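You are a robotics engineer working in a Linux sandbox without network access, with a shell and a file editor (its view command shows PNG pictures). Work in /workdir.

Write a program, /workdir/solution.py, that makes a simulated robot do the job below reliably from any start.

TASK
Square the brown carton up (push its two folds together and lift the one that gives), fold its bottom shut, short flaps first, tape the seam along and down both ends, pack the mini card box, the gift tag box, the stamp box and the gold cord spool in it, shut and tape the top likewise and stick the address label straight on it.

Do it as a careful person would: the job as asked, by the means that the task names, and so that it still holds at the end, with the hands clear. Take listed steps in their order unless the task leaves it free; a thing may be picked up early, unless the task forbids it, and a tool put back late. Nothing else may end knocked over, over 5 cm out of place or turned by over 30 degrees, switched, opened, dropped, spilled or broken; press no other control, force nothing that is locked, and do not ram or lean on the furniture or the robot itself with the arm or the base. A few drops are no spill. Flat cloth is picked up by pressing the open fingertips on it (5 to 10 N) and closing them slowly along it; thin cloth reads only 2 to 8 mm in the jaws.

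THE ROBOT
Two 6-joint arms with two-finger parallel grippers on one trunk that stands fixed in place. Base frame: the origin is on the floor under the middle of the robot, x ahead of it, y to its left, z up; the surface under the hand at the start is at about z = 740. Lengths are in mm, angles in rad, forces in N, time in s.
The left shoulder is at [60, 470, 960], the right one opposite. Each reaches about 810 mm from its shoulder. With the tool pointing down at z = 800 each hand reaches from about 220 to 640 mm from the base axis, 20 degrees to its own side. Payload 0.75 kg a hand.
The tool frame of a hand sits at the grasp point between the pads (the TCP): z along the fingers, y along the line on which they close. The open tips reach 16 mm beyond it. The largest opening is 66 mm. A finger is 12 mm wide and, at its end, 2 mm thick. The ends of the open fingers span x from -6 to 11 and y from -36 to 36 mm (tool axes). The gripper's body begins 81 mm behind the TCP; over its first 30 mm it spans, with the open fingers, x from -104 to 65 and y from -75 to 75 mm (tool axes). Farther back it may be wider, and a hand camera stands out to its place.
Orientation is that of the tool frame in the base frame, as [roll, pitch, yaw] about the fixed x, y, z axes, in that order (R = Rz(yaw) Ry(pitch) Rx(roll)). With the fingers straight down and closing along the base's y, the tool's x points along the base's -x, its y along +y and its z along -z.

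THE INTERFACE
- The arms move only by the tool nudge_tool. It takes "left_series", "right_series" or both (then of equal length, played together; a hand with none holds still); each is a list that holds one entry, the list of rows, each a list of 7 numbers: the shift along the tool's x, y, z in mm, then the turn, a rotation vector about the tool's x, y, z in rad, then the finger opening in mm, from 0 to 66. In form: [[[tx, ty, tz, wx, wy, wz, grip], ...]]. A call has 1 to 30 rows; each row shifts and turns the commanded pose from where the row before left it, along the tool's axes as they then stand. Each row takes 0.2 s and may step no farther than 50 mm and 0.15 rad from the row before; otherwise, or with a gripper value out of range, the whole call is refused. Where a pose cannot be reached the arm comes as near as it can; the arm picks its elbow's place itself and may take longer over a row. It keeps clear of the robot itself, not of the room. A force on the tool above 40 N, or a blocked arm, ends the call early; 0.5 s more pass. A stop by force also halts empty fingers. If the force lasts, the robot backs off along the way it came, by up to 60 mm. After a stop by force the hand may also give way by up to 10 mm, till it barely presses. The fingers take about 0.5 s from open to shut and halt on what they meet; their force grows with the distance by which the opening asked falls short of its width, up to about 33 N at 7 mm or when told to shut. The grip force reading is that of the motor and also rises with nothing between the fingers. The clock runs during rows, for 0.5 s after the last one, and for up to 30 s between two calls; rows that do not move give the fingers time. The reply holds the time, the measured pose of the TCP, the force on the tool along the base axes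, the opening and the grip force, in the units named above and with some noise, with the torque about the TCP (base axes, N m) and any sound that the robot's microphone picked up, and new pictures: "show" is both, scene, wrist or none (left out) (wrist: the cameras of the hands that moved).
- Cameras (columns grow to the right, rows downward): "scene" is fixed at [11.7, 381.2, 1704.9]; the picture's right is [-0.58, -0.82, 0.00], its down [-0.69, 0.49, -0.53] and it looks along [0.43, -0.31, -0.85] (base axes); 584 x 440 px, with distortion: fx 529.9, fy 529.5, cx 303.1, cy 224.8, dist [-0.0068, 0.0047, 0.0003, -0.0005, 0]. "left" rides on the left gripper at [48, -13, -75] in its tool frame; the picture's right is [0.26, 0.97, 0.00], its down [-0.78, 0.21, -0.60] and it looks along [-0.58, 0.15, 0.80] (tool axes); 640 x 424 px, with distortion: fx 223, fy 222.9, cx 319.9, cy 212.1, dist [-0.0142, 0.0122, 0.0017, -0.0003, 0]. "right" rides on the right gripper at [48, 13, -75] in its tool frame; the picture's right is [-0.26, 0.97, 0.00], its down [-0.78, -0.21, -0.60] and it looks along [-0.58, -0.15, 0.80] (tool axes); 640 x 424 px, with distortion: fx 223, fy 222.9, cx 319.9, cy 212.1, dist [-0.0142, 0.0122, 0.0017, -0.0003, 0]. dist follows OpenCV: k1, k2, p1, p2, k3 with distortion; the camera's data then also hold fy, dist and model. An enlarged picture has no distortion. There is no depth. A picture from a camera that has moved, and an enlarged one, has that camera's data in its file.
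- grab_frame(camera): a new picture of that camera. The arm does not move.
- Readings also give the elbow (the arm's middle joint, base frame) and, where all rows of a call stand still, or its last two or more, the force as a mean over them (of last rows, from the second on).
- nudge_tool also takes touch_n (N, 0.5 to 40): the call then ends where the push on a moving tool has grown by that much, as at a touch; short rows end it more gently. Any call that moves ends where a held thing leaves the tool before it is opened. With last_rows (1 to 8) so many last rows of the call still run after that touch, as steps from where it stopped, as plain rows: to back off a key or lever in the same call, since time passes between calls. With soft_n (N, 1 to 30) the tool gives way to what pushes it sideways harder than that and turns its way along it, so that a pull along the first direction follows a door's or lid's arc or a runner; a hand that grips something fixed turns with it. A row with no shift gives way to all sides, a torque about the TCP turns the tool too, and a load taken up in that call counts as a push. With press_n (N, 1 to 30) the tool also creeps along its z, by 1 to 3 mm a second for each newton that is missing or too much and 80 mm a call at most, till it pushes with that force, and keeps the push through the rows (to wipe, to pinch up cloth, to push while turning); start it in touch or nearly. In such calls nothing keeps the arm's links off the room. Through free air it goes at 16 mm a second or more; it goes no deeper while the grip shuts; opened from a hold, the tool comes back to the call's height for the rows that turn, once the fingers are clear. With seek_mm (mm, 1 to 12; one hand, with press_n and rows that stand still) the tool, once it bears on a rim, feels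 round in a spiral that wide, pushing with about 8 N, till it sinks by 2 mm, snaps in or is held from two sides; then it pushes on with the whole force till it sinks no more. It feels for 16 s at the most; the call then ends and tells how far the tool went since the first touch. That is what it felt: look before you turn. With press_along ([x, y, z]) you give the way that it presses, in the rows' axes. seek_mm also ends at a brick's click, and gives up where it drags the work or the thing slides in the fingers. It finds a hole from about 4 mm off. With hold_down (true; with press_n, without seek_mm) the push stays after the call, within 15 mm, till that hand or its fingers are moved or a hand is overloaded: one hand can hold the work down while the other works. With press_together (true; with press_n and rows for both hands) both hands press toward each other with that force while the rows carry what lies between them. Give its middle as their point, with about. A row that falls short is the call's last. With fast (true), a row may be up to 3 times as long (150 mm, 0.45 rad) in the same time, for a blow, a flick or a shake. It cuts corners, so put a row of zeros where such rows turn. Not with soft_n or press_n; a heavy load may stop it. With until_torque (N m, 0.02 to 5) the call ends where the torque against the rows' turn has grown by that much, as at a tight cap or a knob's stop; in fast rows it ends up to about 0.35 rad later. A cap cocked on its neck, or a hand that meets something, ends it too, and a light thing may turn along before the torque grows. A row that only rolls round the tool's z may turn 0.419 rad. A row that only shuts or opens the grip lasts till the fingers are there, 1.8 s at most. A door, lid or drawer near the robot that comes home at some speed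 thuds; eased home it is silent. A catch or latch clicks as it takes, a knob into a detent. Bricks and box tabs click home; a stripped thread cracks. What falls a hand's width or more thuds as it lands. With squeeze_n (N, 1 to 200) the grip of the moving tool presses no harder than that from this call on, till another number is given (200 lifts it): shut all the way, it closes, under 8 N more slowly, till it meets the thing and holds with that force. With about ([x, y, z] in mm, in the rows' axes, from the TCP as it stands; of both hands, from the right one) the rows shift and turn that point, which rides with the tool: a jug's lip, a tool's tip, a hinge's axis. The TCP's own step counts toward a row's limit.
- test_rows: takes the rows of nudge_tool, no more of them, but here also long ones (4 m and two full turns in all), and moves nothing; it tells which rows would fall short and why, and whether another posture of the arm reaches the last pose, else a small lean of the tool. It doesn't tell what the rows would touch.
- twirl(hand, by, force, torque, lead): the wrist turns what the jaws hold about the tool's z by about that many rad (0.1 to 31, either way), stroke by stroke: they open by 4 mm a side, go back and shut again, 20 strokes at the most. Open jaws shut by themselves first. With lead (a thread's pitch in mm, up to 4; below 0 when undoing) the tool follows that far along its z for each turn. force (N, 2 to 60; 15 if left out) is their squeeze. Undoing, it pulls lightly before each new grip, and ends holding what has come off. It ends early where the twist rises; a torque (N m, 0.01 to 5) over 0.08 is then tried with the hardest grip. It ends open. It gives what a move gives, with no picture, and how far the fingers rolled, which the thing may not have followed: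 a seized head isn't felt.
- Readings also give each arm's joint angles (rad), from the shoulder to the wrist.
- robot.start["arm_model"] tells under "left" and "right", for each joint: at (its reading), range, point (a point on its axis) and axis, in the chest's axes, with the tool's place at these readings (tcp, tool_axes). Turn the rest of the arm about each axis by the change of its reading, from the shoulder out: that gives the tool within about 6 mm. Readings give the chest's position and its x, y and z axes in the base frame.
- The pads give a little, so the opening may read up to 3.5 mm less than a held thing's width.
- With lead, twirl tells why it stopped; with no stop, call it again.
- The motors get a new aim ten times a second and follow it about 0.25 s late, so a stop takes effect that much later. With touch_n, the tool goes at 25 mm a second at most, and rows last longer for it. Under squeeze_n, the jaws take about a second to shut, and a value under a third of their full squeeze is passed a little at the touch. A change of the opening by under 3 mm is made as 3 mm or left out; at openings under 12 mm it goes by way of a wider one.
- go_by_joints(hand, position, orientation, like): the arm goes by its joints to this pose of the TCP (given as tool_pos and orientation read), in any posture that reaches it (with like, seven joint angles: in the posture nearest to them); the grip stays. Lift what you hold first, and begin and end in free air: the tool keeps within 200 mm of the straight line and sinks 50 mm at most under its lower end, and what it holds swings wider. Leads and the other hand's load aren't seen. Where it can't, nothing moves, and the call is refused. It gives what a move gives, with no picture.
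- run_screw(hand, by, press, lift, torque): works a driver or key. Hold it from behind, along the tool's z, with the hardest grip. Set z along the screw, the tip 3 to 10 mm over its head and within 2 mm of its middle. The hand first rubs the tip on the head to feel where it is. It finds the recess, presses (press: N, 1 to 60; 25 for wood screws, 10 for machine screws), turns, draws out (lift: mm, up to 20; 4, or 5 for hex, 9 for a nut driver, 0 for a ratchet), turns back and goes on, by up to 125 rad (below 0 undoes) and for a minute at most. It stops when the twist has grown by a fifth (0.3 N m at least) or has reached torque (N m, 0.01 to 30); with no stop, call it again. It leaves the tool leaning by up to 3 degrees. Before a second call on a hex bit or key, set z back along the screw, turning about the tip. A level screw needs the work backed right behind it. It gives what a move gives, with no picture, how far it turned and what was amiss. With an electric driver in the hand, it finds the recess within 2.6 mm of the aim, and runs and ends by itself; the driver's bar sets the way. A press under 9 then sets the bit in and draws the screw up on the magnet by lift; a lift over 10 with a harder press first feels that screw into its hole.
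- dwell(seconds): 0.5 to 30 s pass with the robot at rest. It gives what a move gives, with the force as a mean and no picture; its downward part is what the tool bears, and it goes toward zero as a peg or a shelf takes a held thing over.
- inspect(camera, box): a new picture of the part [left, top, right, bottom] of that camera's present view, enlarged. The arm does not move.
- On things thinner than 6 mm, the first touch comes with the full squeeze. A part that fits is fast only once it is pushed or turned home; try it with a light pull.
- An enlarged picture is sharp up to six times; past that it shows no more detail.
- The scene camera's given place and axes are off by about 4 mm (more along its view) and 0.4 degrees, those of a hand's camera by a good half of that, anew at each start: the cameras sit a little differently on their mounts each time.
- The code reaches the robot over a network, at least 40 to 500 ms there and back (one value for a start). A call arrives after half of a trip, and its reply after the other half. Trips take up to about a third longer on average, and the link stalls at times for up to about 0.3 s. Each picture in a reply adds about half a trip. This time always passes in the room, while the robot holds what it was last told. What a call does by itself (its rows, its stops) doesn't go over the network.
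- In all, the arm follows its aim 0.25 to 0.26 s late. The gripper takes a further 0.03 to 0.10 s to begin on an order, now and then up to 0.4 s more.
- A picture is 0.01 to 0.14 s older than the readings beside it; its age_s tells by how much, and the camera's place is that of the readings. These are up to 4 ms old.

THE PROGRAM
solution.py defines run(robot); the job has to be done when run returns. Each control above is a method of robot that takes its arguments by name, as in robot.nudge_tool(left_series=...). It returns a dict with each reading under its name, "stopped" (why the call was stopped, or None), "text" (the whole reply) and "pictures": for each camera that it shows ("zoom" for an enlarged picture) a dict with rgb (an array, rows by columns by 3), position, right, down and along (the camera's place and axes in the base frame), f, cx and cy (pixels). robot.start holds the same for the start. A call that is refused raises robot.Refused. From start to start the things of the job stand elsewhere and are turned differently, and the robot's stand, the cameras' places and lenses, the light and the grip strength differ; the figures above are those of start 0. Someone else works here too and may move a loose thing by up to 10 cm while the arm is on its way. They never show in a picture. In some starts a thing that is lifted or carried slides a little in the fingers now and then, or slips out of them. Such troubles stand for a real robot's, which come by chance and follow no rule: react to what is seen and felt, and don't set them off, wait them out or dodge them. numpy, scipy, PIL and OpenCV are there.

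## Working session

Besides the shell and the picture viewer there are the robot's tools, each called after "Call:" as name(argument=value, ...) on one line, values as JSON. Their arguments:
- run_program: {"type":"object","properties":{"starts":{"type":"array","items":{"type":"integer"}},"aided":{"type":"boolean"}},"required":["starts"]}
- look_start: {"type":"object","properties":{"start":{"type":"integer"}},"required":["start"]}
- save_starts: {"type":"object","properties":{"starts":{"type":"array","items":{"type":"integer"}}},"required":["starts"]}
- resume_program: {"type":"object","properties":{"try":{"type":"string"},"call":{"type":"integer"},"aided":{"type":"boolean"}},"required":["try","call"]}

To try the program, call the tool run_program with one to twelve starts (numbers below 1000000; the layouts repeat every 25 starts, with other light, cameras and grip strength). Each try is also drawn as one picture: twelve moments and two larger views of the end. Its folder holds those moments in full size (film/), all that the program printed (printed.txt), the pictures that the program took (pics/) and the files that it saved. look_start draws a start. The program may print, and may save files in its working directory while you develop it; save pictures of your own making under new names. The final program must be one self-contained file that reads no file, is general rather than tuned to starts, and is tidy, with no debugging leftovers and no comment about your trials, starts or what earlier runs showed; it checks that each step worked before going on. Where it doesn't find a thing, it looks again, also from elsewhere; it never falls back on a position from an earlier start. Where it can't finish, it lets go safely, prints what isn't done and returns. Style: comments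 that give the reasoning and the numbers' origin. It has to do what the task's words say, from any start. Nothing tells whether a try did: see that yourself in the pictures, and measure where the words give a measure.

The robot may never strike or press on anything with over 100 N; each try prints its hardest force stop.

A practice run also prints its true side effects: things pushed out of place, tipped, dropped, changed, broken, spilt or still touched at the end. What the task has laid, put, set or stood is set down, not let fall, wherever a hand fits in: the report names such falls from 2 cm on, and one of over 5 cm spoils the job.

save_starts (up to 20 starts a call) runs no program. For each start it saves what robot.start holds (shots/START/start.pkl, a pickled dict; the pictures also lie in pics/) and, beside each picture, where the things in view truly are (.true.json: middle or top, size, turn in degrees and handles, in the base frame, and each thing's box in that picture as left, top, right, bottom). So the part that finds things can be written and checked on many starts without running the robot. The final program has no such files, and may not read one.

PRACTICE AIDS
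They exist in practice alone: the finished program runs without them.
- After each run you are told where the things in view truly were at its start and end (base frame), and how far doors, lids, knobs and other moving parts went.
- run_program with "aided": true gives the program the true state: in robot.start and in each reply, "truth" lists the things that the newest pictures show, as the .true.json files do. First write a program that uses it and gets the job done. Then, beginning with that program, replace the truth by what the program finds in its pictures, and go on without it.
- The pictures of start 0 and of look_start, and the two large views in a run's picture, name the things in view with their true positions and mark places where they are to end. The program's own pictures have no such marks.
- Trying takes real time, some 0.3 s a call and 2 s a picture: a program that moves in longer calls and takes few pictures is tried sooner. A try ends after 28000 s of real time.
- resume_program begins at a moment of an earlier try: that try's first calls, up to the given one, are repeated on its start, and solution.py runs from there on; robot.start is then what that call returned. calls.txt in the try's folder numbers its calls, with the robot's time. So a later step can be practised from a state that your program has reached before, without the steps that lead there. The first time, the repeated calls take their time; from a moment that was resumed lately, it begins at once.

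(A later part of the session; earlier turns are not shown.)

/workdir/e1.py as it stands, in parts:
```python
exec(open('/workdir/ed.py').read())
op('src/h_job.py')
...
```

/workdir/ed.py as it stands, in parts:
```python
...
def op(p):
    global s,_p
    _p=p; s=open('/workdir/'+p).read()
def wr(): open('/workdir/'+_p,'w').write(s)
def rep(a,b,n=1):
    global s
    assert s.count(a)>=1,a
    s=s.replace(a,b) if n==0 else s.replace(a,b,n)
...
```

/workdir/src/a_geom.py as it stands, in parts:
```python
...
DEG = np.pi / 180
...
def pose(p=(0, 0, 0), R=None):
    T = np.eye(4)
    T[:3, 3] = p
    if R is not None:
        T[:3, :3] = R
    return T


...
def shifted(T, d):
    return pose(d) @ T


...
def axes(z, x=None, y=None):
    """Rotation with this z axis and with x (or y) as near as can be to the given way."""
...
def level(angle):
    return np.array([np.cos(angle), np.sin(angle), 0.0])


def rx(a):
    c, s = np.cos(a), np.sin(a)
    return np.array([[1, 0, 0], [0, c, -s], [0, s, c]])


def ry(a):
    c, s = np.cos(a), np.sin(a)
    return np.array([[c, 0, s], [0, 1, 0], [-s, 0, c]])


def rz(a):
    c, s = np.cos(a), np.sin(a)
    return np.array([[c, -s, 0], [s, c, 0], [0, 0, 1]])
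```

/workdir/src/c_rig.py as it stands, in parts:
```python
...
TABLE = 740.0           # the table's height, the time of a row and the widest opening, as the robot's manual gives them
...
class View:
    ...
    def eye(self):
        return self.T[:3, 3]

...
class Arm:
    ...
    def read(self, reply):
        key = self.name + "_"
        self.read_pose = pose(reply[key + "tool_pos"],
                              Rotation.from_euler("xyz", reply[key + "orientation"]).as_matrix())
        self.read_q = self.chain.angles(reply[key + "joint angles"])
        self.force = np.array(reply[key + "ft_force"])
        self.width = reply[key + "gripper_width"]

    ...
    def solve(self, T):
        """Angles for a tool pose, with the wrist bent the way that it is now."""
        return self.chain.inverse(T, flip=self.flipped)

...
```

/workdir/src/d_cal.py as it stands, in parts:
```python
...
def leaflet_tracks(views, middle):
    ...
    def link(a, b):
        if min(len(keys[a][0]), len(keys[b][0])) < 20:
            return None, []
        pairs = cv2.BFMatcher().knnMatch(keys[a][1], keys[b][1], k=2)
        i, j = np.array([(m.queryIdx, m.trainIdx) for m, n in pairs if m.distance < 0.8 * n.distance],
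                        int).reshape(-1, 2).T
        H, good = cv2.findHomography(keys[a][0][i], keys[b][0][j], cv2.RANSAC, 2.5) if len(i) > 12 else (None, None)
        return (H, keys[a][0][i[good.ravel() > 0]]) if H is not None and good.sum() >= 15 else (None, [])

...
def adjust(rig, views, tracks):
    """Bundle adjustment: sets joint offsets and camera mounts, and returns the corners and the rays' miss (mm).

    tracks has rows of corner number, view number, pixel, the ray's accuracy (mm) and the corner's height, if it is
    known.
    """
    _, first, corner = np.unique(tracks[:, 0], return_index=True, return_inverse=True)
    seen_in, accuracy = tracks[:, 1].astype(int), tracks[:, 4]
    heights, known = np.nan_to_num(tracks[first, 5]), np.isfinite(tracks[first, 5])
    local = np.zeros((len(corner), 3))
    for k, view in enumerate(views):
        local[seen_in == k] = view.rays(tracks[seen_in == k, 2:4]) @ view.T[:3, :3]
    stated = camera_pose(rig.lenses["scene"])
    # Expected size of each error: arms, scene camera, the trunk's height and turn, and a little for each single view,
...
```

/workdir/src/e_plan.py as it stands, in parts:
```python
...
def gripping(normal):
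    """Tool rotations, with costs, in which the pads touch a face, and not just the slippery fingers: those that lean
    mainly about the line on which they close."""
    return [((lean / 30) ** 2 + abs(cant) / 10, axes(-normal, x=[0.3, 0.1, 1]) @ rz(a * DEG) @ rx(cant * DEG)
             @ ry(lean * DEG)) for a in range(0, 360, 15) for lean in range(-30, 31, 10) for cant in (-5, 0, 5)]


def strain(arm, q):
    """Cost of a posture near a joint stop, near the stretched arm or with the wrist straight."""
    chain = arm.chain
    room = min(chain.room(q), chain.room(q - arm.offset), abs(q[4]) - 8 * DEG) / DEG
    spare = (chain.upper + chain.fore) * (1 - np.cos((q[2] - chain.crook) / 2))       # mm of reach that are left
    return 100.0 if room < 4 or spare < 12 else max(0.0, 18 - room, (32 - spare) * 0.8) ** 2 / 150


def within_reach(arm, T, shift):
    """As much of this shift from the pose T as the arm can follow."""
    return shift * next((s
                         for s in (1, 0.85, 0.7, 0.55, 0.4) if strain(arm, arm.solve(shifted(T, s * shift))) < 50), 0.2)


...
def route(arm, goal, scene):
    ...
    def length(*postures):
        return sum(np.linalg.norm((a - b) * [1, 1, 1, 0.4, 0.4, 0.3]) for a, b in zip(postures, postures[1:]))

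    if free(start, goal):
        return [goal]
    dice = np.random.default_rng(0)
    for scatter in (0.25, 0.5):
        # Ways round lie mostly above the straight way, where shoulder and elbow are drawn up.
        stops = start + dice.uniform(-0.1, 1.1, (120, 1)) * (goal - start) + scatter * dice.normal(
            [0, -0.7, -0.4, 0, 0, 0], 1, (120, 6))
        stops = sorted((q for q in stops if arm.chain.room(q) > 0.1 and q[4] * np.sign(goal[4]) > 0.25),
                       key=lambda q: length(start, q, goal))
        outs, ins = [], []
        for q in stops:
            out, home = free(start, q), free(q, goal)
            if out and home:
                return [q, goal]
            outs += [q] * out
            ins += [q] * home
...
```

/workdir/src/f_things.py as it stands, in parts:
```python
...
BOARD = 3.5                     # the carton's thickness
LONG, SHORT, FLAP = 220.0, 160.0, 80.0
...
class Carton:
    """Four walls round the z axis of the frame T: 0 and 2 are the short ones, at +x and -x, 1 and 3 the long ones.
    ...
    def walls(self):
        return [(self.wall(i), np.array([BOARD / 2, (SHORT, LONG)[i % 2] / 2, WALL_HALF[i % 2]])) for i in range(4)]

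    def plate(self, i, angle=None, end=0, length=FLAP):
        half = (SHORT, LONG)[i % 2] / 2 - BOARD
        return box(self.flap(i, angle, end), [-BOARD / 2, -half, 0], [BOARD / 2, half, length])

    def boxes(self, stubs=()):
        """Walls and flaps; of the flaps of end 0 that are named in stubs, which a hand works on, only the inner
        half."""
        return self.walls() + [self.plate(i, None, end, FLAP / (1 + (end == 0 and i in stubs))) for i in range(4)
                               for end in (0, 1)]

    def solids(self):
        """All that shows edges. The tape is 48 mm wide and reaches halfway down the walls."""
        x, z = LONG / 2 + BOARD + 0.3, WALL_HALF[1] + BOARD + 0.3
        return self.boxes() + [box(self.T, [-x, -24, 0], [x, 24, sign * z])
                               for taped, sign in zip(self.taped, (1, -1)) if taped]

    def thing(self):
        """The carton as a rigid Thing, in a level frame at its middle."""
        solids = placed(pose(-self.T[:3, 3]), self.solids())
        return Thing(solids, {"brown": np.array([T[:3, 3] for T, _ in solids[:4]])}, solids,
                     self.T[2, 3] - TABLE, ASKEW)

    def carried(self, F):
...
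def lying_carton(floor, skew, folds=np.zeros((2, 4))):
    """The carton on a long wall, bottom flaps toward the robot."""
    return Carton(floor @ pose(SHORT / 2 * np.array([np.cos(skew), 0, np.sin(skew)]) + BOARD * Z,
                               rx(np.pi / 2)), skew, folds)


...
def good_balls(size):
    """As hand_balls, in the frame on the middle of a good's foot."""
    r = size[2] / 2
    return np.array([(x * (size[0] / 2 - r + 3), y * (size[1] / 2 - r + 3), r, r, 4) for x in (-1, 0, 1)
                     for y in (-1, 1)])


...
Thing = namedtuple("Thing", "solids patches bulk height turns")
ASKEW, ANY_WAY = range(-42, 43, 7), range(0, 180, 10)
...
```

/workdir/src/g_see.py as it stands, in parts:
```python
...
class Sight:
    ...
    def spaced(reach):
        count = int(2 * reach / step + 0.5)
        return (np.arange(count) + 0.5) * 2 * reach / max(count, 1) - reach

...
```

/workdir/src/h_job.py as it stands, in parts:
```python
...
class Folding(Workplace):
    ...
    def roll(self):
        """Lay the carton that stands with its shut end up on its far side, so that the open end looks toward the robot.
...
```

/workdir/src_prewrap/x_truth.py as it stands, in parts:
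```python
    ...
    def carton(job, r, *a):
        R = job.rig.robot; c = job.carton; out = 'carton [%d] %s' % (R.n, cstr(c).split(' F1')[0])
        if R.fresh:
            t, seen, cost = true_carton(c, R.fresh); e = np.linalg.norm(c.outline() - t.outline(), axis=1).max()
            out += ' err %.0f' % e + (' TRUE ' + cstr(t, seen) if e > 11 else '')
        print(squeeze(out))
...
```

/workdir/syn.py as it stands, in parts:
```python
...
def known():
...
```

```bash
cd /workdir; cat src/g_see.py
```

```text
# ---------------------------------------------------------------------------
# Seeing. The carton has nearly the table's colour, so things are measured by their edges: a model of boxes
# and cylinders is moved till its visible edges lie on edges in the pictures.
# ---------------------------------------------------------------------------
# Shares of a model's edges that lie on edges of the picture: a true match has about 0.75, chance gives 0.2.
SURE, FOUND, GONE = 0.62, 0.48, 0.33
TURNS = 12      # directions into which edges are sorted
# Bounds on log(red / green) and on log(blue / green). The cameras' colour casts shift these by less than 0.1.
COLOURS = {"blue": (-9, -0.1, 0.2, 9), "green": (-9, -0.35, -9, -0.15), "red": (0.6, 9, -0.4, 9),
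           "amber": (0.26, 0.7, -9, -0.52), "brown": (0.08, 0.36, -0.6, -0.17), "grey": (-0.22, 0.14, -0.16, 0.2),
           "white": (-0.2, 0.2, -0.17, 0.2), "dark": (-0.25, 0.16, -0.16, 0.25)}


def stroke(angle, reach):
    """Filter that averages along a line."""
    v, u = np.mgrid[-reach:reach + 1, -reach:reach + 1]
    weight = np.maximum(0, 1 - np.abs(v * np.cos(angle) - u * np.sin(angle))) * (np.hypot(u, v) <= reach + 0.3)
    return (weight / weight.sum()).astype(np.float32)


def find_edges(rgb):
    """For each direction across an edge, the pixels on such edges. Wood grain and shadows are soft and are left out."""
    tone = cv2.GaussianBlur(np.sqrt(rgb.astype(np.float32) + 60), (0, 0), 0.7)
    tone -= cv2.GaussianBlur(tone, (0, 0), 2.2)
    du, dv = (cv2.Sobel(tone, -1, *order, scale=1 / 8) for order in ((1, 0), (0, 1)))
    angles = np.arange(TURNS) * np.pi / TURNS
    slopes = []
    for a in angles:
        slope = cv2.filter2D(cv2.addWeighted(du, np.cos(a), dv, np.sin(a), 0), -1, stroke(a + np.pi / 2, 5))
        slopes.append(cv2.sqrt(cv2.transform(slope * slope, np.ones((1, 3)))))
    steepest = np.max(slopes, 0)
    floor = np.maximum(np.maximum(0.7 * steepest, 0.45 * cv2.dilate(steepest, np.ones((7, 7)))),
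                       2.2 * np.median(steepest[::4, ::4]))
    return [(slope >= cv2.dilate(slope, (stroke(a, 2) > 0.08).astype(np.uint8))) & (slope > floor)
            for a, slope in zip(angles, slopes)]


class Sight:
    """A view made ready for fitting: how far each pixel is from an edge of each direction, and what the arms hide."""

    def __init__(self, view, arms):
        self.view = view
        self.apart = np.vstack([cv2.distanceTransform(np.uint8(~e), cv2.DIST_L2, cv2.DIST_MASK_PRECISE)
                                for e in find_edges(view.rgb)]) ** 2
        self.depth = np.full(view.rgb.shape[:2], 1e4, np.float32)
        bodies = [arm_balls(arm, arm.q, arm.width, laden=False) for arm in arms]
        balls = np.vstack([np.c_[at(inv(view.T), middles[0]), radii] for middles, radii, _ in bodies])
        for x, y, z, radius in balls[np.argsort(-balls[:, 2])]:
            if z > radius + 10:
                spot = view.f * np.array([x, y]) / z + view.centre
                cv2.circle(self.depth, tuple(map(int, spot)), int(view.f * (1.15 * radius + 2) / z), z, -1)
        self.depth[:4] = self.depth[-4:] = self.depth[:, :4] = self.depth[:, -4:] = 0
        self.tone = np.log(cv2.GaussianBlur(view.rgb, (0, 0), 1.0).astype(np.float32) + 8)
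        self.wood = np.median(np.r_[self.tone[self.coloured(self.tone, "brown"), 1], np.log(130)])

    def coloured(self, tone, colour):
        red, blue = tone[..., 0] - tone[..., 1], tone[..., 2] - tone[..., 1]
        a, b, c, d = COLOURS[colour]
        like = (red > a) & (red < b) & (blue > c) & (blue < d)
        return like & ((tone[..., 1] > self.wood - 0.1) == (colour == "white")) if colour in ("white", "dark") else like

    def tones(self, P):
        return sample(self.tone, self.view.project(P))

    def shows(self, P):
        """Whether points are in the picture and not behind an arm."""
        return sample(self.depth, self.view.project(P)) > np.abs((P - self.view.eye) @ self.view.T[:3, 2])

    def normals(self, P, along):
        step = self.view.project(P + along) - self.view.project(P)
        angle = np.arctan2(step[:, 0], -step[:, 1])
        return np.c_[np.cos(angle), np.sin(angle)], np.round(angle / np.pi * TURNS) % TURNS

    def misses(self, P, normal, turn):
        """How far (mm) the points are from the nearest edge of their direction: across their own edge, and in all."""
        view = self.view
        uv = np.clip(view.project(P), 2, view.size - 3)
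        uv[..., 1] += turn * view.size[1]
        before, behind = sample(self.apart, uv - normal), sample(self.apart, uv + normal)
        scale = np.maximum((P - view.eye) @ view.T[:3, 2], 1) / view.f
        return (before - behind) / 4 * scale, np.sqrt(np.maximum((before + behind) / 2 - 1.5, 0)) * scale


def solid_edges(half, eye, step):
    """Points on the edges of a box, or on the rims and the outline of a cylinder, and their directions."""
    def spaced(reach):
        count = int(2 * reach / step + 0.5)
        return (np.arange(count) + 0.5) * 2 * reach / max(count, 1) - reach

    if len(half) == 3:
        rows = [(np.roll([s, a * half[k - 2], b * half[k - 1]], k), np.eye(3)[k]) for k in range(3) for a in (-1, 1)
                for b in (-1, 1) for s in spaced(half[k])]
    else:
        radius, height = half
        grazing = np.arccos(min(1.0, radius / np.hypot(*eye[:2])))
        rows = [(radius * level(a) + z * Z, level(a + np.pi / 2)) for a in spaced(np.pi * radius) / radius
                for z in (-height, height)]
        rows += [(radius * level(heading(eye) + a) + z * Z, Z) for a in (-grazing, grazing) for z in spaced(height)]
    return np.reshape(rows, (-1, 2, 3)).transpose(1, 0, 2)


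def unhidden(P, eye, solids):
    """Whether the eye sees the points past the solids, which count as 0.4 mm smaller so as not to hide their own
    edges."""
    free = np.ones(len(P), bool)
    for T, half in solids:
        p, half = at(inv(T), P), np.maximum(half - 0.4, 0.02)
        d = at(inv(T), eye) - p + 1e-6
        flat = slice(0 if len(half) == 3 else -1, None)
        middle, reach = -p[:, flat] / d[:, flat], half[flat] / np.abs(d[:, flat])
        enter, leave = (middle - reach).max(1), (middle + reach).min(1)
        if len(half) == 2:
            square = (d[:, :2] ** 2).sum(1)
            middle = -(p[:, :2] * d[:, :2]).sum(1) / square
            reach = np.sqrt(np.maximum(middle ** 2 - ((p[:, :2] ** 2).sum(1) - half[0] ** 2) / square, 0))
            enter, leave = np.maximum(enter, middle - reach), np.minimum(leave, middle + reach)
        free &= np.maximum(enter, 0) >= np.minimum(leave, 1)
    return free


class Outline:
    """The edges of some solids that one sight shows past the solids in `screens`."""

    def __init__(self, sight, solids, screens, step):
        eye = sight.view.eye
        pieces = [solid_edges(half, at(inv(T), eye), step) for T, half in solids]
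        self.sight, self.owner = sight, np.repeat(np.arange(len(solids)), [piece.shape[1] for piece in pieces])
        self.local, along = np.concatenate(pieces, 1)
        P = self.points(solids)
        along = np.einsum("nij,nj->ni", np.array([T[:3, :3] for T, _ in solids])[self.owner], along)
        seen = unhidden(P, eye, screens) & ((P - eye) @ sight.view.T[:3, 2] > 20)
        # Where one board goes on from another, no edge shows.
        seen &= sum((np.abs(at(inv(T), P)) < half + 0.5).all(1) for T, half in screens if half[0] == BOARD / 2) < 2
        self.owner, self.local, self.P = self.owner[seen], self.local[seen], P[seen]
        self.normal, self.turn = sight.normals(self.P, along[seen])

    def points(self, solids):
        frames = np.array([T for T, _ in solids])[self.owner]
        return np.einsum("nij,nj->ni", frames[:, :3, :3], self.local) + frames[:, :3, 3]

    def across(self):
        """The directions in which the points have to move by 1 mm to cross their edges by 1 mm in the picture."""
        view = self.sight.view
        slant = ((view.project(self.P) - view.centre) * self.normal).sum(1) / view.f
        return np.c_[self.normal, -slant] @ view.T[:3, :3].T

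    def hits(self, P=None, within=1.5):
        """For each point, whether it is in view, and how well (0 to 1) it lies on an edge."""
        P = self.P if P is None else P
        shown = self.sight.shows(P)
        return shown, shown * np.exp(-0.5 * (self.sight.misses(P, self.normal, self.turn)[1] / within) ** 2)

    def score(self, P=None, within=1.5):
        """Points on edges, less what chance would give."""
        shown, hit = self.hits(P, within)
        return (hit - (0.17 + 0.04 * within) * shown).sum(-1)


def fit(sights, shape, spread, others, step=6.0, tries=400):
    """The numbers x, each about as large as its spread, for which the solids shape(x) best match the sights.

    Random tries are scored, and the best of them are drawn onto the nearest edges with ever less tolerance. With
    several sights, each may also be shifted by some 2 mm, which is what the calibration leaves. Returns x, the score,
    and the share of the visible edges that were found, which tends to 0.4 where few are in view.
    """
    count, dice = len(spread), np.random.default_rng(0)
    spread = np.r_[spread, np.full(3 * len(sights), 2.0 if len(sights) > 1 else 0.01)]
    x = np.zeros(len(spread))       # in units of the spread
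    for tolerances in ((10, 7, 5, 3.5, 2.5, 2), (4, 2.5, 1.8, 1.5, 1.5)):
        solids = shape((x * spread)[:count])
        nudged = [shape((x * spread)[:count] + 0.01 * change) for change in np.diag(spread[:count])]
        outlines, slopes = [Outline(sight, solids, solids + others, step) for sight in sights], []
        for k, outline in enumerate(outlines):
            slope = np.zeros((len(x),) + outline.P.shape)
            slope[:count] = [(outline.points(some) - outline.P) / 0.01 for some in nudged]
            slope[count + 3 * k:count + 3 * k + 3] = spread[-1] * np.eye(3)[:, None]
            slopes.append(slope)
        base = np.r_[x[:count], 0 * x[count:]]

        def varied(xs):
            return [(o, o.P + np.tensordot(xs - base, slope, 1)) for o, slope in zip(outlines, slopes)]

        def best(xs, number, within):
            return xs[np.argsort(0.5 * (xs ** 2).sum(1) - sum(o.score(P, within) for o, P in varied(xs)))[:number]]

        xs = x[None]
        if tries:
            tried = np.pad(dice.normal(size=(tries, count)), ((0, 0), (0, len(x) - count)))
            xs = np.vstack([x, best(tried, 15, 5.0)])
        J = np.vstack([np.einsum("kni,ni->nk", slope, outline.across()) for outline, slope in zip(outlines, slopes)])
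        for tolerance in tolerances:
            misses = [(*o.sight.misses(P, o.normal, o.turn), o.sight.shows(P)) for o, P in varied(xs)]
            across, apart, shown = np.concatenate(misses, -1)
            weighted = J.T * (shown / (1 + (apart / tolerance) ** 2) ** 2 / tolerance ** 2)[:, None]
            xs = xs + np.linalg.solve(weighted @ J + np.eye(len(x)),
                                      weighted @ across[..., None] - xs[..., None])[..., 0]
        x, tries = best(xs, 1, 1.5)[0], 0
    shown, hit = np.concatenate([o.hits(P) for o, P in varied(x)], 1)
    return (x * spread)[:count], sum(o.score(P) for o, P in varied(x)), (hit.sum() + 4) / (shown.sum() + 10)


def moved(T, x):
    """The frame shifted by x[:3] and turned by x[3:6] (degrees), along and about the base's axes."""
    return pose(T[:3, 3] + x[:3], rot(np.asarray(x[3:6]) * DEG) @ T[:3, :3])


def search(sights, thing, T, reach, step):
    """The two likeliest frames of a thing, of those that are T shifted along the table within the reach, and turned."""
    shifts = np.mgrid[-reach:reach + 1:5.0, -reach:reach + 1:5.0, :1].reshape(3, -1, 1).transpose(1, 2, 0)
    found = []
    for turn in thing.turns:
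        F = moved(T, [0, 0, 0, 0, 0, turn])
        colours = np.max([[sight.coloured(sight.tones(at(F, P) + shifts), colour).mean(-1)
                           for colour, P in thing.patches.items()] for sight in sights], 0).mean(0)
        near = colours > 0.7 * colours.max() - 1e-6     # colours are cheap to test, so they sift the places first
        outlines = [Outline(sight, placed(F, thing.solids), placed(F, thing.solids), step) for sight in sights]
        edges = sum(o.score(o.P + shifts[near], 4.0) for o in outlines) / (sum(len(o.P) for o in outlines) + 1)
        like = 0.5 * colours[near] + 2 * edges
        found.append((like.max(), shifted(F, shifts[near][like.argmax(), 0])))
    return [F for _, F in sorted(found, key=lambda pair: -pair[0])[:2]]


def colour_share(sights, T, patches, others):
    """The share of each patch that some sight shows in its colour, of what is in view; the mean of these, or a half if
    none is in view."""
    shares = []
    for colour, points in patches.items():
        P = at(T, points)
        shown = np.array([sight.shows(P) & unhidden(P, sight.view.eye, others) for sight in sights])
        right = shown & [sight.coloured(sight.tones(P), colour) for sight in sights]
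        shares += [right.any(0).sum() / shown.any(0).sum()] if shown.any(0).mean() > 0.25 else []
    return np.mean(shares or 0.5)


def match(sights, thing, T, others, reach, step=6.0):
    """The best frame for a thing that lies level, at T or within the reach of it, and the shares of its edges and of
    its colours that are seen there. Another place has to be clearly better than T."""
    fits = []
    for F in [T] + search(sights, thing, T, reach, step * step / 3.5):
        x, score, share = fit(sights, lambda x: placed(moved(F, x), thing.solids), [5, 5, 2, 0.3, 0.3, 4], others, step)
        colours = colour_share(sights, moved(F, x), thing.patches, others)
        fits.append((max(score, 0) * (0.2 + colours) * (1.15 if F is T else 1), moved(F, x), share, colours))
    return max(fits, key=lambda found: found[0])[1:]


def find(*where):
    """As match, but gives just the frame, or None. The fewer colours agree, the more edges have to."""
    F, share, colours = match(*where)
    return F if share > max(FOUND, 1.1 - colours) else None


def fit_carton(sights, guess, others):
    """The carton near the guess, its score and the share of its edges that were found."""
    def refined(carton, tries):
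        def varied(x):
            return carton.but(T=moved(carton.T, x), skew=carton.skew + x[6] * DEG,
                              folds=dict(enumerate(carton.folds[0] + x[7:] * DEG)))

        # How far a step leaves the carton from where it was meant to be: shift, turn, skew and the four folds.
        if carton.skew < 4 * DEG:
            spread = [8, 8, 1, 0.2, 0.2, 3] + [0.3] * 5
        else:
            spread = [8, 8, 3, 1, 1, 3, 4] + [0.3 if carton.taped[0] else 6] * 4
        x, score, share = fit(sights, lambda x: varied(x).solids(), spread, others, 12.0, tries)
        return varied(x), score, share

    carton, score, share = refined(refined(guess, 400)[0], 200)
    if share < GONE or carton.skew < 45 * DEG or carton.taped[0]:
        return carton, score, share
    # A flap may stand far from where it was expected, so each is tried at all its angles.
    angles = np.arange(-60, 140, 2.5) * DEG
    for wall in (1, 3, 0, 2):
        if wall == 0 and carton.folds[0, [1, 3]].min() > 35 * DEG:
            break       # the long flaps hide the short ones
        screens = others + [carton.plate(i, end=end) for i in range(4)
                            for end in (0, 1) if (i, end) != (wall, 0)] + carton.walls()
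        votes = np.zeros(len(angles))
        for sight in sights:
            outline = Outline(sight, [carton.plate(wall, a) for a in angles], screens, 24.0)
            shown, hit = outline.hits(within=2.5)
            votes += np.bincount(outline.owner, hit - 0.3 * shown, len(angles))
        if votes.max() > 4 + votes[np.abs(angles - carton.folds[0, wall]) < 4 * DEG].max(initial=0):
            other = refined(carton.but(folds={wall: angles[votes.argmax()]}), 0)
            if other[1] > score + 12:
                carton, score, share = other
    return carton, score, share


def carton_tracks(sights, carton):
    """Tracks for the calibration: the middles of the carton's boards, as each single sight shows them."""
    def shape(x):
        return carton.but(T=moved(carton.T, x)).boxes()

    tracks = []
    for k, sight in enumerate(sights):
        x, _, share = fit([sight], shape, [8, 8, 5, 1, 1, 2], [])
        P = np.array([T[:3, 3] for T, _ in shape(x)])
        tracks += [(n, k, *sight.view.project(P[n]), 0.7, carton.boxes()[n][0][2, 3])
                   for n in np.flatnonzero(sight.shows(P)) if share > FOUND]
    return np.reshape(tracks, (-1, 6))


def search_carton(sights, guesses, others, reach):
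    """As fit_carton, for a carton that is shaped like one of the guesses but may stand well off its place. The open
    tube looks alike from both ends, so a later guess has to be clearly better than an earlier one."""
    best = None, 0, 0
    for guess in guesses:
        for F in search(sights, guess.thing(), pose(guess.T[:3, 3]), reach, 40.0):
            found = fit_carton(sights, guess.carried(F), others)
            if found[1] > 1.1 * best[1]:
                best = found
    return best


def tape_gaps(sights, carton, others):
    """At how many of 21 places, along the seam of end 0 and down both walls, the tape is seen to be missing.

    Its redness, log(red / green) + log(red / blue), exceeds that of the board beside it by 0.6 or more on top, and
    still by 0.2 on a wall that is seen against the light. Bare board varies by 0.05.
    """
    top, end = WALL_HALF[1] + BOARD + 1, LONG / 2 + BOARD + 1
    places = np.array([(x, 0, top) for x in np.linspace(-104, 104, 15)]
                      + [(x, 0, top - down) for x in (-end, end) for down in (14, 22, 30)])
    on_top = places[:, 2:] == top
    normals = np.where(on_top, Z, np.sign(places) * X)
    across = np.where(on_top, [-11, 11, -42, 42], [-4, 4, -42, 42])     # two spots on the tape, two beside it
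    P = at(carton.T, (places[:, None] + across[..., None] * Y).reshape(-1, 3))
    seen, taped = np.zeros((2, len(places)), bool)
    for sight in sights:
        toward = at(inv(carton.T), sight.view.eye) - places
        facing = (toward * normals).sum(1) > 0.25 * np.linalg.norm(toward, axis=1)
        shown = facing & (sight.shows(P) & unhidden(P, sight.view.eye, others)).reshape(-1, 4).all(1)
        redness = (sight.tones(P) @ [2, -1, -1]).reshape(-1, 4)
        excess = redness[:, :2].min(1) - redness[:, 2:].mean(1)
        NOTE("  tape", sight.view.name, *np.where(shown, np.round(10 * excess).astype(int).astype(str), "-"))
        seen |= shown
        taped |= shown & (excess > np.where(on_top[:, 0], 0.3, 0.1))
    NOTE("tape", "".join("-.T"[int(a) + int(b)] for a, b in zip(seen, taped)))
    NOTE("tails", tail_lengths(sights, carton))
    return (seen & ~taped).sum()
```

```bash
cd /workdir; cat > /tmp/e2.py <<'EOF'
exec(open('/workdir/ed.py').read())
op('src/d_cal.py')
rep('''    tracks has rows of corner number, view number, pixel, the ray's accuracy (mm) and the corner's height, if it is
    known.
''','''    tracks has rows of corner number, view number, pixel, the ray's accuracy (mm) and the corner's height, if known.
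''')
rep('''        i, j = np.array([(m.queryIdx, m.trainIdx) for m, n in pairs if m.distance < 0.8 * n.distance],
                        int).reshape(-1, 2).T
''','''        clear = [(m.queryIdx, m.trainIdx) for m, n in pairs if m.distance < 0.8 * n.distance]
        i, j = np.array(clear, int).reshape(-1, 2).T
''')
wr()
op('src/e_plan.py')
rep('''    return [((lean / 30) ** 2 + abs(cant) / 10, axes(-normal, x=[0.3, 0.1, 1]) @ rz(a * DEG) @ rx(cant * DEG)
             @ ry(lean * DEG)) for a in range(0, 360, 15) for lean in range(-30, 31, 10) for cant in (-5, 0, 5)]
''','''    R = axes(-normal, x=[0.3, 0.1, 1])
    return [((lean / 30) ** 2 + abs(cant) / 10, R @ rz(a * DEG) @ rx(cant * DEG) @ ry(lean * DEG))
            for a in range(0, 360, 15) for lean in range(-30, 31, 10) for cant in (-5, 0, 5)]
''')
rep('''    return shift * next((s
                         for s in (1, 0.85, 0.7, 0.55, 0.4) if strain(arm, arm.solve(shifted(T, s * shift))) < 50), 0.2)
''','''    shares = (s for s in (1, 0.85, 0.7, 0.55, 0.4) if strain(arm, arm.solve(shifted(T, s * shift))) < 50)
    return shift * next(shares, 0.2)
''')
rep('''        stops = start + dice.uniform(-0.1, 1.1, (120, 1)) * (goal - start) + scatter * dice.normal(
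            [0, -0.7, -0.4, 0, 0, 0], 1, (120, 6))
''','''        stops = start + dice.uniform(-0.1, 1.1, (120, 1)) * (goal - start)
        stops += scatter * dice.normal([0, -0.7, -0.4, 0, 0, 0], 1, (120, 6))
''')
wr()
op('src/f_things.py')
rep('''        """Walls and flaps; of the flaps of end 0 that are named in stubs, which a hand works on, only the inner
        half."""
        return self.walls() + [self.plate(i, None, end, FLAP / (1 + (end == 0 and i in stubs))) for i in range(4)
                               for end in (0, 1)]
''','''        """Walls and flaps. stubs names flaps of end 0 that a hand works on; of these only the inner half counts."""
        return self.walls() + [self.plate(i, None, end, FLAP / (1 + (end == 0 and i in stubs)))
                               for i in range(4) for end in (0, 1)]
''')
rep('''        return Thing(solids, {"brown": np.array([T[:3, 3] for T, _ in solids[:4]])}, solids,
                     self.T[2, 3] - TABLE, ASKEW)
''','''        walls = np.array([T[:3, 3] for T, _ in solids[:4]])
        return Thing(solids, {"brown": walls}, solids, self.T[2, 3] - TABLE, ASKEW)
''')
rep('''    return Carton(floor @ pose(SHORT / 2 * np.array([np.cos(skew), 0, np.sin(skew)]) + BOARD * Z,
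                               rx(np.pi / 2)), skew, folds)
''','''    middle = SHORT / 2 * np.array([np.cos(skew), 0, np.sin(skew)]) + BOARD * Z
    return Carton(floor @ pose(middle, rx(np.pi / 2)), skew, folds)
''')
rep('''    return np.array([(x * (size[0] / 2 - r + 3), y * (size[1] / 2 - r + 3), r, r, 4) for x in (-1, 0, 1)
                     for y in (-1, 1)])
''','''    return np.array([(x * (size[0] / 2 - r + 3), y * (size[1] / 2 - r + 3), r, r, 4)
                     for x in (-1, 0, 1) for y in (-1, 1)])
''')
wr()
op('src/g_see.py')
rep('''    """Whether the eye sees the points past the solids, which count as 0.4 mm smaller so as not to hide their own
    edges."""
''','''    """Whether the eye sees the points past the solids; these count as 0.4 mm smaller, lest they hide their edges."""
''')
rep('''        rows = [(np.roll([s, a * half[k - 2], b * half[k - 1]], k), np.eye(3)[k]) for k in range(3) for a in (-1, 1)
                for b in (-1, 1) for s in spaced(half[k])]
''','''        rows = [(np.roll([s, a * half[k - 2], b * half[k - 1]], k), np.eye(3)[k])
                for k in range(3) for a in (-1, 1) for b in (-1, 1) for s in spaced(half[k])]
''')
rep('''        rows = [(radius * level(a) + z * Z, level(a + np.pi / 2)) for a in spaced(np.pi * radius) / radius
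                for z in (-height, height)]
''','''        rows = [(radius * level(a) + z * Z, level(a + np.pi / 2))
                for a in spaced(np.pi * radius) / radius for z in (-height, height)]
''')
rep('''        screens = others + [carton.plate(i, end=end) for i in range(4)
                            for end in (0, 1) if (i, end) != (wall, 0)] + carton.walls()
''','''        flaps = [carton.plate(i, end=end) for i in range(4) for end in (0, 1) if (i, end) != (wall, 0)]
        screens = others + flaps + carton.walls()
''')
wr()
EOF
python3 /tmp/e2.py; sed -n 1,420p src/h_job.py
```

```text
# ---------------------------------------------------------------------------
# The job.
# ---------------------------------------------------------------------------
TRIES = 5                       # of each step
HOLD_DOWN = 20.0                # N that keep a push on a flap (6 N, 195 mm up) from sliding or tipping the carton
SPRING_BACK = 0.585             # a flap that is let go keeps this share of the angle at which it was held
CREASED = SPRING_BACK * 90      # degrees to which a flap springs back from shut
CARRY = 15.0                    # mm by which the empty carton is lifted to be moved; dragged, the open tube would shear
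EMPTY = 12.0                    # jaws nearer than this hold neither the gun's handle (21 mm) nor any of the goods
GUN_MASS, GUN_ON_NOSE = 0.45, 0.25      # kg that the hand bears, in the air and while the gun's nose rests on the table
TAPING_PLACE = (420, -10), -35  # the carton's middle and bearing at which the right arm gets the gun all round it
ROCK = 20 * DEG                 # rolled this far, one corner of a 12 mm fingertip levers the other out of the board
PUSH_REACH = 62.0               # mm from a flap's fold to the fingertips that push it
# Opening the carton: skew, distance of the fingertip from the fold that stays down, and elevation of the fingers
# (degrees, mm, degrees). The walls spring back by a third, so they are pushed on to 138 degrees.
SWEEP = np.array([[0, 148, 55], [10, 147, 53], [20, 146, 50], [35, 143, 44], [50, 140, 38], [65, 138, 33],
                  [80, 138, 30], [92, 136, 30], [104, 134, 30], [116, 132, 30], [127, 130, 30], [138, 128, 30]], float)


def flap_torque(wall, degrees):
    """N mm that a flap's fold takes when it is slowly bent by this much from its rest."""
    return (42.0, 58.0)[wall % 2] * np.sign(degrees) * min(abs(degrees), 100) ** 0.5


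def pinning(C, R, y=-128.5, z=BOARD + 1.5):
    """The shut fingertips on the near edge of the flat carton, whose floor frame is C."""
    return tip_pose(at(C, [22, y, z]), R)


def lifting(C, choice, pressed=False):
    """Tool poses that take the lower finger of the open hand under the right fold, and on through the sweep."""
    place, steep, bearing, side = choice
    poses = []
    for skew, r, elevation in SWEEP:
        elevation = (elevation + steep * max(0, 1 - skew / 50)) * DEG
        z = C[:3, :3] @ (np.cos(elevation) * level(np.pi - bearing * DEG) - np.sin(elevation) * Z)
        r = r if pressed else max(r, 166 - skew / 8)
        point = [LONG / 2, place, 0 if pressed else 3] + ry(-skew * DEG) @ [r, 0, -BOARD * np.sin(skew * DEG)]
        poses.append(tip_pose(at(C, point), axes(z, y=side * Z)) @ pose([0, side * OPEN / 2, 0]))
    return poses


def pinching(frame, pitch, slant, side):
    """Tool pose for the label in this frame: the pads dip toward its free end, and the fingers come in at a slant
    (degrees)."""
    return frame @ turn_about(PINCH, pitch * DEG * Y) @ tip_pose(PINCH, axes(level(slant * DEG), y=side * Z))


def label_place(S, slant):
    """The label's frame on the right long flap, along the seam; it points the way that has the hand come from the
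    right."""
    return S @ pose([0, -LABEL[1] / 2, 0], rz(np.pi * (slant < 0))) @ pose(-LABEL[0] / 2 * X)


def laying(S, pitch, slant, side):
    """Tool poses that bring the label's free end down and then go round it. They end 16 mm up, with the label curving
    down to the flap in an arc, and 4 mm of slack."""
    p, free = pitch * DEG, LABEL[0] - PINCH[0]
    flat = free - 16 * (p - np.sin(p)) / (1 - np.cos(p)) - 4
    arc = np.linspace([free, p + 0.75 * DROOP * np.cos(p)], [np.hypot(flat, 16), np.arctan2(16, flat)], 4)
    return [pinching(label_place(S, slant) @ pose([free - r * np.cos(a), 0, r * np.sin(a) + up]), pitch, slant, side)
            for (r, a), up in zip([arc[0], *arc], (30, 0, 0, 0, 0))]


def dabbing(L, R, spots):
    """Tool poses with the fingertips on these spots of the label in the frame L."""
    return [tip_pose(at(L, [*spot, 0]), R) for spot in spots]


# What a hand holds: the hand's arm, the thing's name, its frames on the way up from its place, and the jaws' opening
# there.
Held = namedtuple("Held", "arm name way opening")


class Workplace:
    """Where things are, how to look at them and how to get about between them."""

    def __init__(self, robot):
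        self.rig = Rig(robot)
        self.carton = self.last_seen = None     # the carton as it should be now, and as it was at the last look
        self.places = {}                        # frames of the other things
        # Boxes to keep clear of. The robot's own stand and its arms' feet are as the scene camera shows them.
        feet = [box(pose(y * Y), [0, -98, 0], [158, 98, 945]) for y in (-470, 470)]
        self.things = {"table": [box(HERE, [-300, -1500, TABLE - 200], [1500, 1500, TABLE])],
                       "stand": [box(HERE, [-300, -640, 0], [186, 640, 844])] + feet}
        self.goods = list(GOODS)                # those that are not packed yet
        self.held = self.grip = None            # grip is the tool's pose in the held thing's frame
        self.strips = [0, 0]                    # of tape that have run off whole, onto the bottom and the top
        self.label_plan, self.label_laid, self.done = None, False, False

    # -- Getting about ------------------------------------------------------

    def scene(self, carton=None, without=(), more=(), other=None, stubs=()):
        """What an arm has to keep clear of; other is (hand, pose or None) for the other arm."""
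        carton = carton or self.carton
        boxes = [b for name, some in self.things.items() if name not in without for b in some] + list(more)
        if carton is not None and "carton" not in without:
            boxes += carton.boxes(stubs)
        if other is not None:
            arm = self.rig.arms[other[0]]
            other = arm_balls(arm, arm.aim_q if other[1] is None else arm.solve(other[1]))
        return Obstacles(boxes, other)

    def pick(self, hand, options, path, scenes, what, width=0.0, steady=True):
        _, choice = choose(self.rig.arms[hand], options, path, scenes, width, steady=steady)
        if choice is None:
            raise Trouble("the %s hand has no room to %s" % (hand, what))
        NOTE("pick", what, hand, _, choice)
        if _ > 3: WHY(self.rig.arms[hand], path(choice), scenes, width)
        return choice

    def travel(self, rest=0, **poses):
        """Bring the hands to these poses by free ways: both at once, unless they would meet."""
        rig = self.rig
        goals = {h: rig.arms[h].solve(T) for h, T in poses.items()}
        if len(goals) == 2:
            joints = rig.rows_of(rest, **{h: route(rig.arms[h], q, self.scene()) for h, q in goals.items()})
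            (a, radii_a, _), (b, radii_b, _) = (arm_balls(rig.arms[h], joints[h]) for h in HANDS)
            apart = np.array([(cdist(p, q) - radii_a[:, None] - radii_b).min() for p, q in zip(a, b)])
            if apart.min() > min(40, apart[0] - 1, apart[-1] - 1):
                return self.ran(rig.play(joints))
        for h, q in goals.items():
            way = route(rig.arms[h], q, self.scene(other=(opposite(h), None)))
            self.ran(rig.play(rig.rows_of(rest, **{h: way})))

    def ran(self, through):
        if not through:
            raise Trouble("a move did not run through")

    def move(self, **how):
        self.ran(self.rig.move(**how))

    def approach(self, **poses):
        """Travel to just behind these poses, make sure that the carton is still there, then go in along the fingers."""
        self.travel(rest=1, **{h: T @ pose(-55 * Z) for h, T in poses.items()})
        self.confirm()
        self.move(speed=100, rest=1, **poses)

    def withdraw(self, **distances):
        """Draw the hands back along their fingers."""
        arms = [self.rig.arms[h] for h in distances]
        self.move(speed=80, **{arm.name: shifted(
            arm.aim, within_reach(arm, arm.aim, -distances[arm.name] * arm.aim[:3, 2])) for arm in arms})

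    def spots(self, wanted, cartons):
        """Costs and places near the wanted one, best first: cartons(place), the states on the way there, are to keep
        clear of the other things."""
        others = self.scene(without=("table", "stand", "carton"), more=placed(self.places["tape gun"], [GUN_HAND_ROOM]))
        places = [(wanted[0] + x, wanted[1] + y) for x in (-20, 0, 20) for y in range(-60, 81, 10)]
        return sorted((np.linalg.norm(np.subtract(place, wanted) / [25, 40]) + max(
            0.0, 22 - min(others.distance(c.outline()).min() for c in cartons(place))) / 3, place) for place in places)

    # -- Looking ------------------------------------------------------------

    def vantage(self, hand, target, bearing, elevation=46, distance=410):
        """Tool pose whose camera sees the target from about this bearing and elevation (degrees), beside the
        fingers."""
        arm = self.rig.arms[hand]

        def viewing(choice):
            b, e, roll = np.array(choice) * DEG
            return [gaze(arm, target + distance * (np.cos(e) * level(b) + np.sin(e) * Z), target, -17 * DEG, roll)]

        options = [((b / 25) ** 2 + (e / 12) ** 2 + (roll / 50) ** 2, (bearing + b, elevation + e, roll))
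                   for b in range(-40, 41, 10) for e in (-10, 0, 10) for roll in range(-60, 61, 20)]
        return viewing(self.pick(hand, options, viewing, self.scene(), "look", OPEN))[0]

    def look_from(self, **poses):
        """Travel to these poses and open the fingers, which then hide less."""
        self.travel(**poses)
        self.rig.fingers(rows=3, **dict.fromkeys(poses, OPEN))

    def sights(self, cameras, points, around=0.0):
        """Pictures that show these points and the table around them."""
        points = np.vstack([points + around * level(a) for a in np.arange(4) * np.pi / 2])
        return [Sight(self.rig.look(name, points), self.rig.arms.values()) for name in cameras]

    def screens(self, *without):
        """What may hide a thing from a camera."""
        boxes = [b for name in self.places if name not in without + ("tray",) for b in self.things.get(name, [])]
        return boxes + (self.carton.boxes() if self.carton and "carton" not in without else [])

    def corners(self, *names):
        return box_corners([b for name in names for b in placed(self.places[name], THINGS[name].bulk)])

    def locate(self, hand, names, reaches=(30, 150, 320, 320)):
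        """Look for things where they were last seen; then ever farther around, and from other sides."""
        names = list(names)
        for reach, bearing in zip(reaches, (165, 165, 115, 215)):
            points = self.corners(*names)
            self.look_from(**{hand: self.vantage(hand, points.mean(0), bearing * self.rig.arms[hand].chain.side, 62,
                                                 min(300 + reach, 480))})
            sights = self.sights((hand, "scene"), points, reach - 20)
            for name in list(names):
                T, thing = self.places[name], THINGS[name]
                T = find(sights, thing, pose([*T[:2, 3], TABLE + thing.height], rz(heading(T[:3, 0]))),
                         self.screens(*names), reach)
                if T is not None:
                    self.places[name], self.things[name] = T, placed(T, thing.bulk)
                    names.remove(name)
            if not names:
                return
        raise Trouble("the cameras do not find the " + " or the ".join(names))

    def unmoved(self, name, sights):
        """The exact frame of a thing that a hand is about to touch. Someone may have moved it since the last look."""
        thing, T = (self.carton.thing(),
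                    pose(self.carton.T[:3, 3])) if name == "carton" else (THINGS[name], self.places[name])
        for reach, turns in ((0, [0]), (110, [-12, 0, 12])):
            F, share, _ = match(sights, thing._replace(turns=turns), T, self.screens(name), reach,
                                12.0 if name == "carton" else 6.0)
            if share > SURE:
                break
        NOTE("unmoved", name, share, np.round(F[:3, 3] - T[:3, 3]), gap(F, T)[1] / DEG)
        if share < GONE or gap(F, T) @ np.array([1, 80]) > 15:      # the open jaws leave about 15 mm on each side
            raise Trouble("the %s has moved" % name)
        return F

    def confirm(self):
        self.unmoved("carton", self.sights(CAMERAS, self.carton.outline()))

    def seek_carton(self, reach=140):
        """Search for the carton in what the cameras show now. Tells whether it was found."""
        sights = self.sights(CAMERAS, self.carton.outline(), reach)
        likely = list(dict.fromkeys([self.carton, self.last_seen or self.carton]))
        for guesses in (likely, likely + [mishap for carton in likely for mishap in carton.mishaps()]):
            carton, _, share = search_carton(sights, guesses, self.screens("carton"), reach)
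            NOTE("seek", share)
            if share > FOUND + 0.08 * (guesses is likely):
                self.carton = self.last_seen = carton
                return True
        return False

    def see_carton(self, right=(-112,)):
        """The free hands go up and out to their sides and look at the carton from there; right is that hand's vantage.
        Returns what they see."""
        hands = [h for h in HANDS if not (self.held and self.held.arm.name == h)]
        for round_ in (0, 0, 35, -25):
            target = self.carton.middle() + 35 * self.carton.T[:3, 2]
            places = {"left": (112 + round_,), "right": (right[0] - round_, *right[1:])}
            self.look_from(**{h: self.vantage(h, target, *places[h]) for h in hands})
            sights = self.sights(CAMERAS, self.carton.outline())
            carton, _, share = fit_carton(sights, self.carton, self.screens("carton"))
            NOTE("fit", _, share)
            if share > FOUND:
                self.carton = self.last_seen = carton
                return sights
            self.seek_carton()
        raise Trouble("the cameras do not find the carton")

    def survey(self):
        """Calibrate, and find everything: the flat carton in the middle, and the supplies on each arm's side of it."""
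        rig, self.places = self.rig, {}
        leaflet, views, tracks = calibrate(rig)
        self.things["leaflet"] = [leaflet]
        # The searches begin in the middle of the hands' reach, and cover all of it.
        self.carton = lying_carton(pose([450, 50, TABLE], rz(-np.pi / 2)), FLAT)
        for bearing, elevation, distance, reach in ((125, 55, 500, 200), (155, 45, 380, 20), (90, 50, 400, 20)):
            self.look_from(**{h: self.vantage(h, self.carton.middle(), bearing * arm.chain.side, elevation, distance)
                              for h, arm in rig.arms.items()})
            sights = self.sights(CAMERAS, self.carton.outline(), reach)
            carton, _, share = search_carton(sights, [self.carton], [], reach)
            if share < FOUND:
                raise Trouble("the cameras do not find the carton")
            self.carton = lying_carton(carton.floor(), FLAT)
            tracks = np.vstack([tracks, carton_tracks(sights, self.carton) + [len(tracks), len(views), 0, 0, 0, 0]])
            views += [sight.view for sight in sights]
        adjust(rig, views, tracks)
        for hand, names in (("left", ["tray"]), ("right", ["tape gun", "label feeder"])):
            self.places.update(dict.fromkeys(names, pose([470, 340 * rig.arms[hand].chain.side, TABLE])))
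            self.locate(hand, names, [300] * 4)
        self.places.update(dict.fromkeys(GOODS, self.places["tray"]))
        self.locate("left", GOODS, (140, 220, 320, 320))
        # What stands behind the feeder and the gun is no part of the job; the hands just stay high there.
        corner = [self.corners("label feeder")[:, 0].max() + 15, self.corners("tape gun")[:, 1].min() - 15, TABLE]
        self.things["rest"] = [box(pose(corner), [0, 0, 0], [400, -400, 110])]
        self.see_carton()


class Folding(Workplace):
    """Opening, turning and folding the carton."""

    # -- Squaring -----------------------------------------------------------

    def plan_square(self, C):
        """Cost, rotation of the left hand and choice for the right one, for opening the carton at this place."""
        rig = self.rig
        scenes = [self.scene(lying_carton(C, max(FLAT, skew * DEG))) for skew in SWEEP[:, 0]]

        def holding(R):
            return [pinning(C, R, -141, 0)] + [pinning(C, R @ rz({80: ROCK, 92: -ROCK}.get(skew, 0)))
                                               for skew in SWEEP[1:, 0]]

        cost, R = choose(rig.left, stances(C[:3, :3] @ [0, 1, -1], 30, closing=Z, step=5), holding, scenes, 0.0)
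        if R is None:
            return np.inf, None, None
        # Lifted farther from the held edge than this, the carton would tip over that edge.
        options = [((place + 105) / 25 + (steep / 20) ** 2 + (bearing / 40) ** 2, (place, steep, bearing, side))
                   for place in (-105, -92, -80) for steep in (0, 7, 14, 20) for bearing in range(-30, 51, 10)
                   for side in (1, -1)]
        holder = arm_balls(rig.left, rig.left.solve(pinning(C, R)), 0.0)
        more, choice = choose(rig.right, options, lambda c: lifting(C, c),
                              [scene.beside(holder) for scene in scenes], OPEN)
        return cost + more, R, choice

    def make_room(self):
        """Slide the flat carton to where the left hand can come at its near edge and the right one under its fold."""
        rig, C = self.rig, self.carton.floor()
        outline, hand = at(inv(C), self.carton.outline()), hand_balls(OPEN, -1)
        fingers = at(lifting(HERE, (-105, 7, 0, 1))[0], hand[:, :3])
        tray, gun = (Obstacles(self.things[name]) for name in ("tray", "tape gun"))
        opened = Obstacles(lying_carton(HERE, SWEEP[-1, 0] * DEG).boxes())
        goods = box_corners([b for name in GOODS for b in self.things[name]])

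        def rate(F):
            # Opened beyond square, the left wall leans out over the goods; beside the gun a finger has to fit in.
            room = np.array([[thing.distance(at(blend(C, F, s), outline)).min() for thing in (tray, gun)]
                             for s in (0, 0.3, 0.6, 1)])
            spare = np.r_[room[-1], opened.distance(at(inv(F), goods)).min(),
                          (gun.distance(at(F, fingers)) - hand[:, 3]).min()]
            x, y, bearing = F[0, 3], F[1, 3], heading(F[:3, 0]) / DEG
            # The left hand has most room with the carton 485 mm out and lying across; far out and to the left, the
            # right hand would not reach the end of its sweep.
            off = np.r_[(x - 485) / 35, (bearing + 86) / 25, max(0, y + x / 2 - bearing - 490) / 25,
                        np.maximum([20, 25, 15, 20] - spare, 0) / 9]
            brushing = np.maximum(np.minimum(room[0], 12) - room, 0).sum()
            return off @ off + brushing + (F is not C) * (0.7 + gap(F, C) @ np.array([0.003, 0.5]))

        places = [C] + [pose([x, C[1, 3] + y, TABLE], rz(a * DEG)) for x in range(440, 516, 15)
                        for y in range(-64, 65, 8) for a in range(-102, -73, 4)]
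        best, goal = np.inf, C
        for rough, F in sorted(((rate(F), F) for F in places), key=lambda pair: pair[0])[:40]:
            cost = rough + self.plan_square(F)[0] if rough + 0.8 < best else np.inf
            if cost < best:
                best, goal = cost, F
        NOTE("room", np.round(C[:2, 3]), heading(C[:3, 0]) / DEG, rate(C), "->", np.round(goal[:2, 3]), heading(goal[:3, 0]) / DEG, rate(goal), best)
        if goal is C:
            return
        frames = [blend(C, goal, s) for s in np.linspace(0, 1, 4)]
        cartons = [lying_carton(F, self.carton.skew) for F in frames]
        scenes = [self.scene(c) for c in cartons]

        def touching(hand, R, up=0.0):
            return [tip_pose(at(F, [-50 if hand == "left" else 170, -65, 3 * BOARD + up]), R) for F in frames]

        _, choices = choose_both(rig.arms,
                                 {h: (gripping(Z), lambda R, h=h: touching(h, R, 3)) for h in HANDS}, scenes, 0.0)
        if choices is None:
            raise Trouble("the hands have no room to slide the carton")
        NOTE("slide", _, *choices.items())
        rig.left.grip = rig.right.grip = 0
        self.approach(**{h: touching(h, R, 10)[0] for h, R in choices.items()})
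        paths = {h: [rig.arms[h].pressing(T, -8 * Z + 2.5 * k * unit(poses[-1][:3, 3] - poses[0][:3, 3] + 1e-3))
                     for T, k in zip(poses, (0, 1, 1, 1))] for h, R in choices.items() for poses in [touching(h, R)]}
        self.move(speed=40, rest=1, **{h: p[0] for h, p in paths.items()})
        self.move(speed=60, rest=1, **{h: p[1:] for h, p in paths.items()})
        self.carton = cartons[-1]
        self.move(speed=80, **{h: touching(h, R, 50)[-1] for h, R in choices.items()})
        self.see_carton()

    def square_up(self):
        """Push the right fold toward the left one and up. The left hand holds the lower layer, which else lifts
        along."""
        if self.carton.skew < 8 * DEG:
            self.make_room()
        rig, C = self.rig, self.carton.floor()
        way = C[:3, :3]
        _, R, choice = self.plan_square(C)
        if choice is None:
            raise Trouble("the hands have no room to open the carton")
        NOTE("square", _, R, choice)
        arc = lifting(C, choice, pressed=True)

        def outside(out, heights):
            return {"left": pinning(C, R, -123 - out, heights[0]),
                    "right": shifted(arc[0], way @ [1.2 * out, 0, heights[1]])}

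        def reached(out, heights, speed):
            self.move(speed=speed, rest=2, **outside(out, heights))
            return heights + np.array([arm.now[2, 3] - arm.aim[2, 3] for arm in rig.arms.values()])

        rig.left.grip, rig.right.grip = 0, OPEN
        self.travel(rest=1, **outside(24, (55, 75)))
        self.confirm()
        # The lowest flap juts out 4 mm from under the others, and the fold stands 5 mm off the table. A pad that
        # touches the table sticks, so the tips feel where it is, and then skim in: one over that ledge, one under the
        # fold.
        reached(19, (12, 10), 80)
        floor = reached(19, (-6, -3), 25)
        skim = floor + (4.5, 2.5)
        reached(19, skim, 20)
        aimed = 2 * skim - reached(14, skim, 20)
        NOTE("floor", floor, aimed - skim)
        self.move(left=outside(0, aimed)["left"], speed=20, rest=1)
        self.move(left=rig.left.pressing(outside(0, floor + BOARD)["left"], -12 * Z), speed=20, rest=1)
        NOTE("down", at(inv(C), at(rig.left.now, TIP * Z)) - floor[0] * Z)
        self.move(right=outside(0, aimed)["right"], speed=25, rest=1)
        NOTE("under", at(inv(C), at(rig.right.now, [0, -choice[3] * OPEN / 2, TIP])) - floor[1] * Z, rig.right.force)
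        self.move(right=arc[1:], speed=45, rest=18)     # slowly: the folds are the stiffer the faster they are bent
        self.move(right=arc[-2:4:-1] + [arc[5] @ pose(-30 * Z)], speed=100)
        self.carton = lying_carton(C, 90 * DEG)
        self.unpin(C)
        self.see_carton()

    def unpin(self, C):
        """Take the left hand off the lowest flap. A fingertip may have dug into the board and would carry the carton
        off, so the hand rocks from corner to corner first, and then a look tells whether the flap has stayed on the
        table."""
        left, lying = self.rig.left, self.carton
        here = left.now
        away = [shifted(here, C[:3, :3] @ d) for d in ([0, -2, 12], [0, -22, 18], [0, -40, 60])]
        # The carton as it would be with its near edge carried to the last of these poses.
        hung = lying.but(T=C @ pose(-47 * Y) @ turn_about(130 * Y, -13 * DEG * X) @ inv(C) @ lying.T)
        for _ in range(3):
            self.move(left=[left.pressing(here @ pose(R=rz(k * ROCK)), -3 * Z) for k in (0, 1, -1)], speed=40, spin=0.4)
            self.move(left=[away[0] @ pose(R=rz(-ROCK))] + away[1:], speed=60, rest=1)
            sights = self.sights(CAMERAS, lying.outline())
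            (_, down, _), (_, up, share) = (fit_carton(sights, guess, self.screens("carton"))
                                            for guess in (lying, hung))
```

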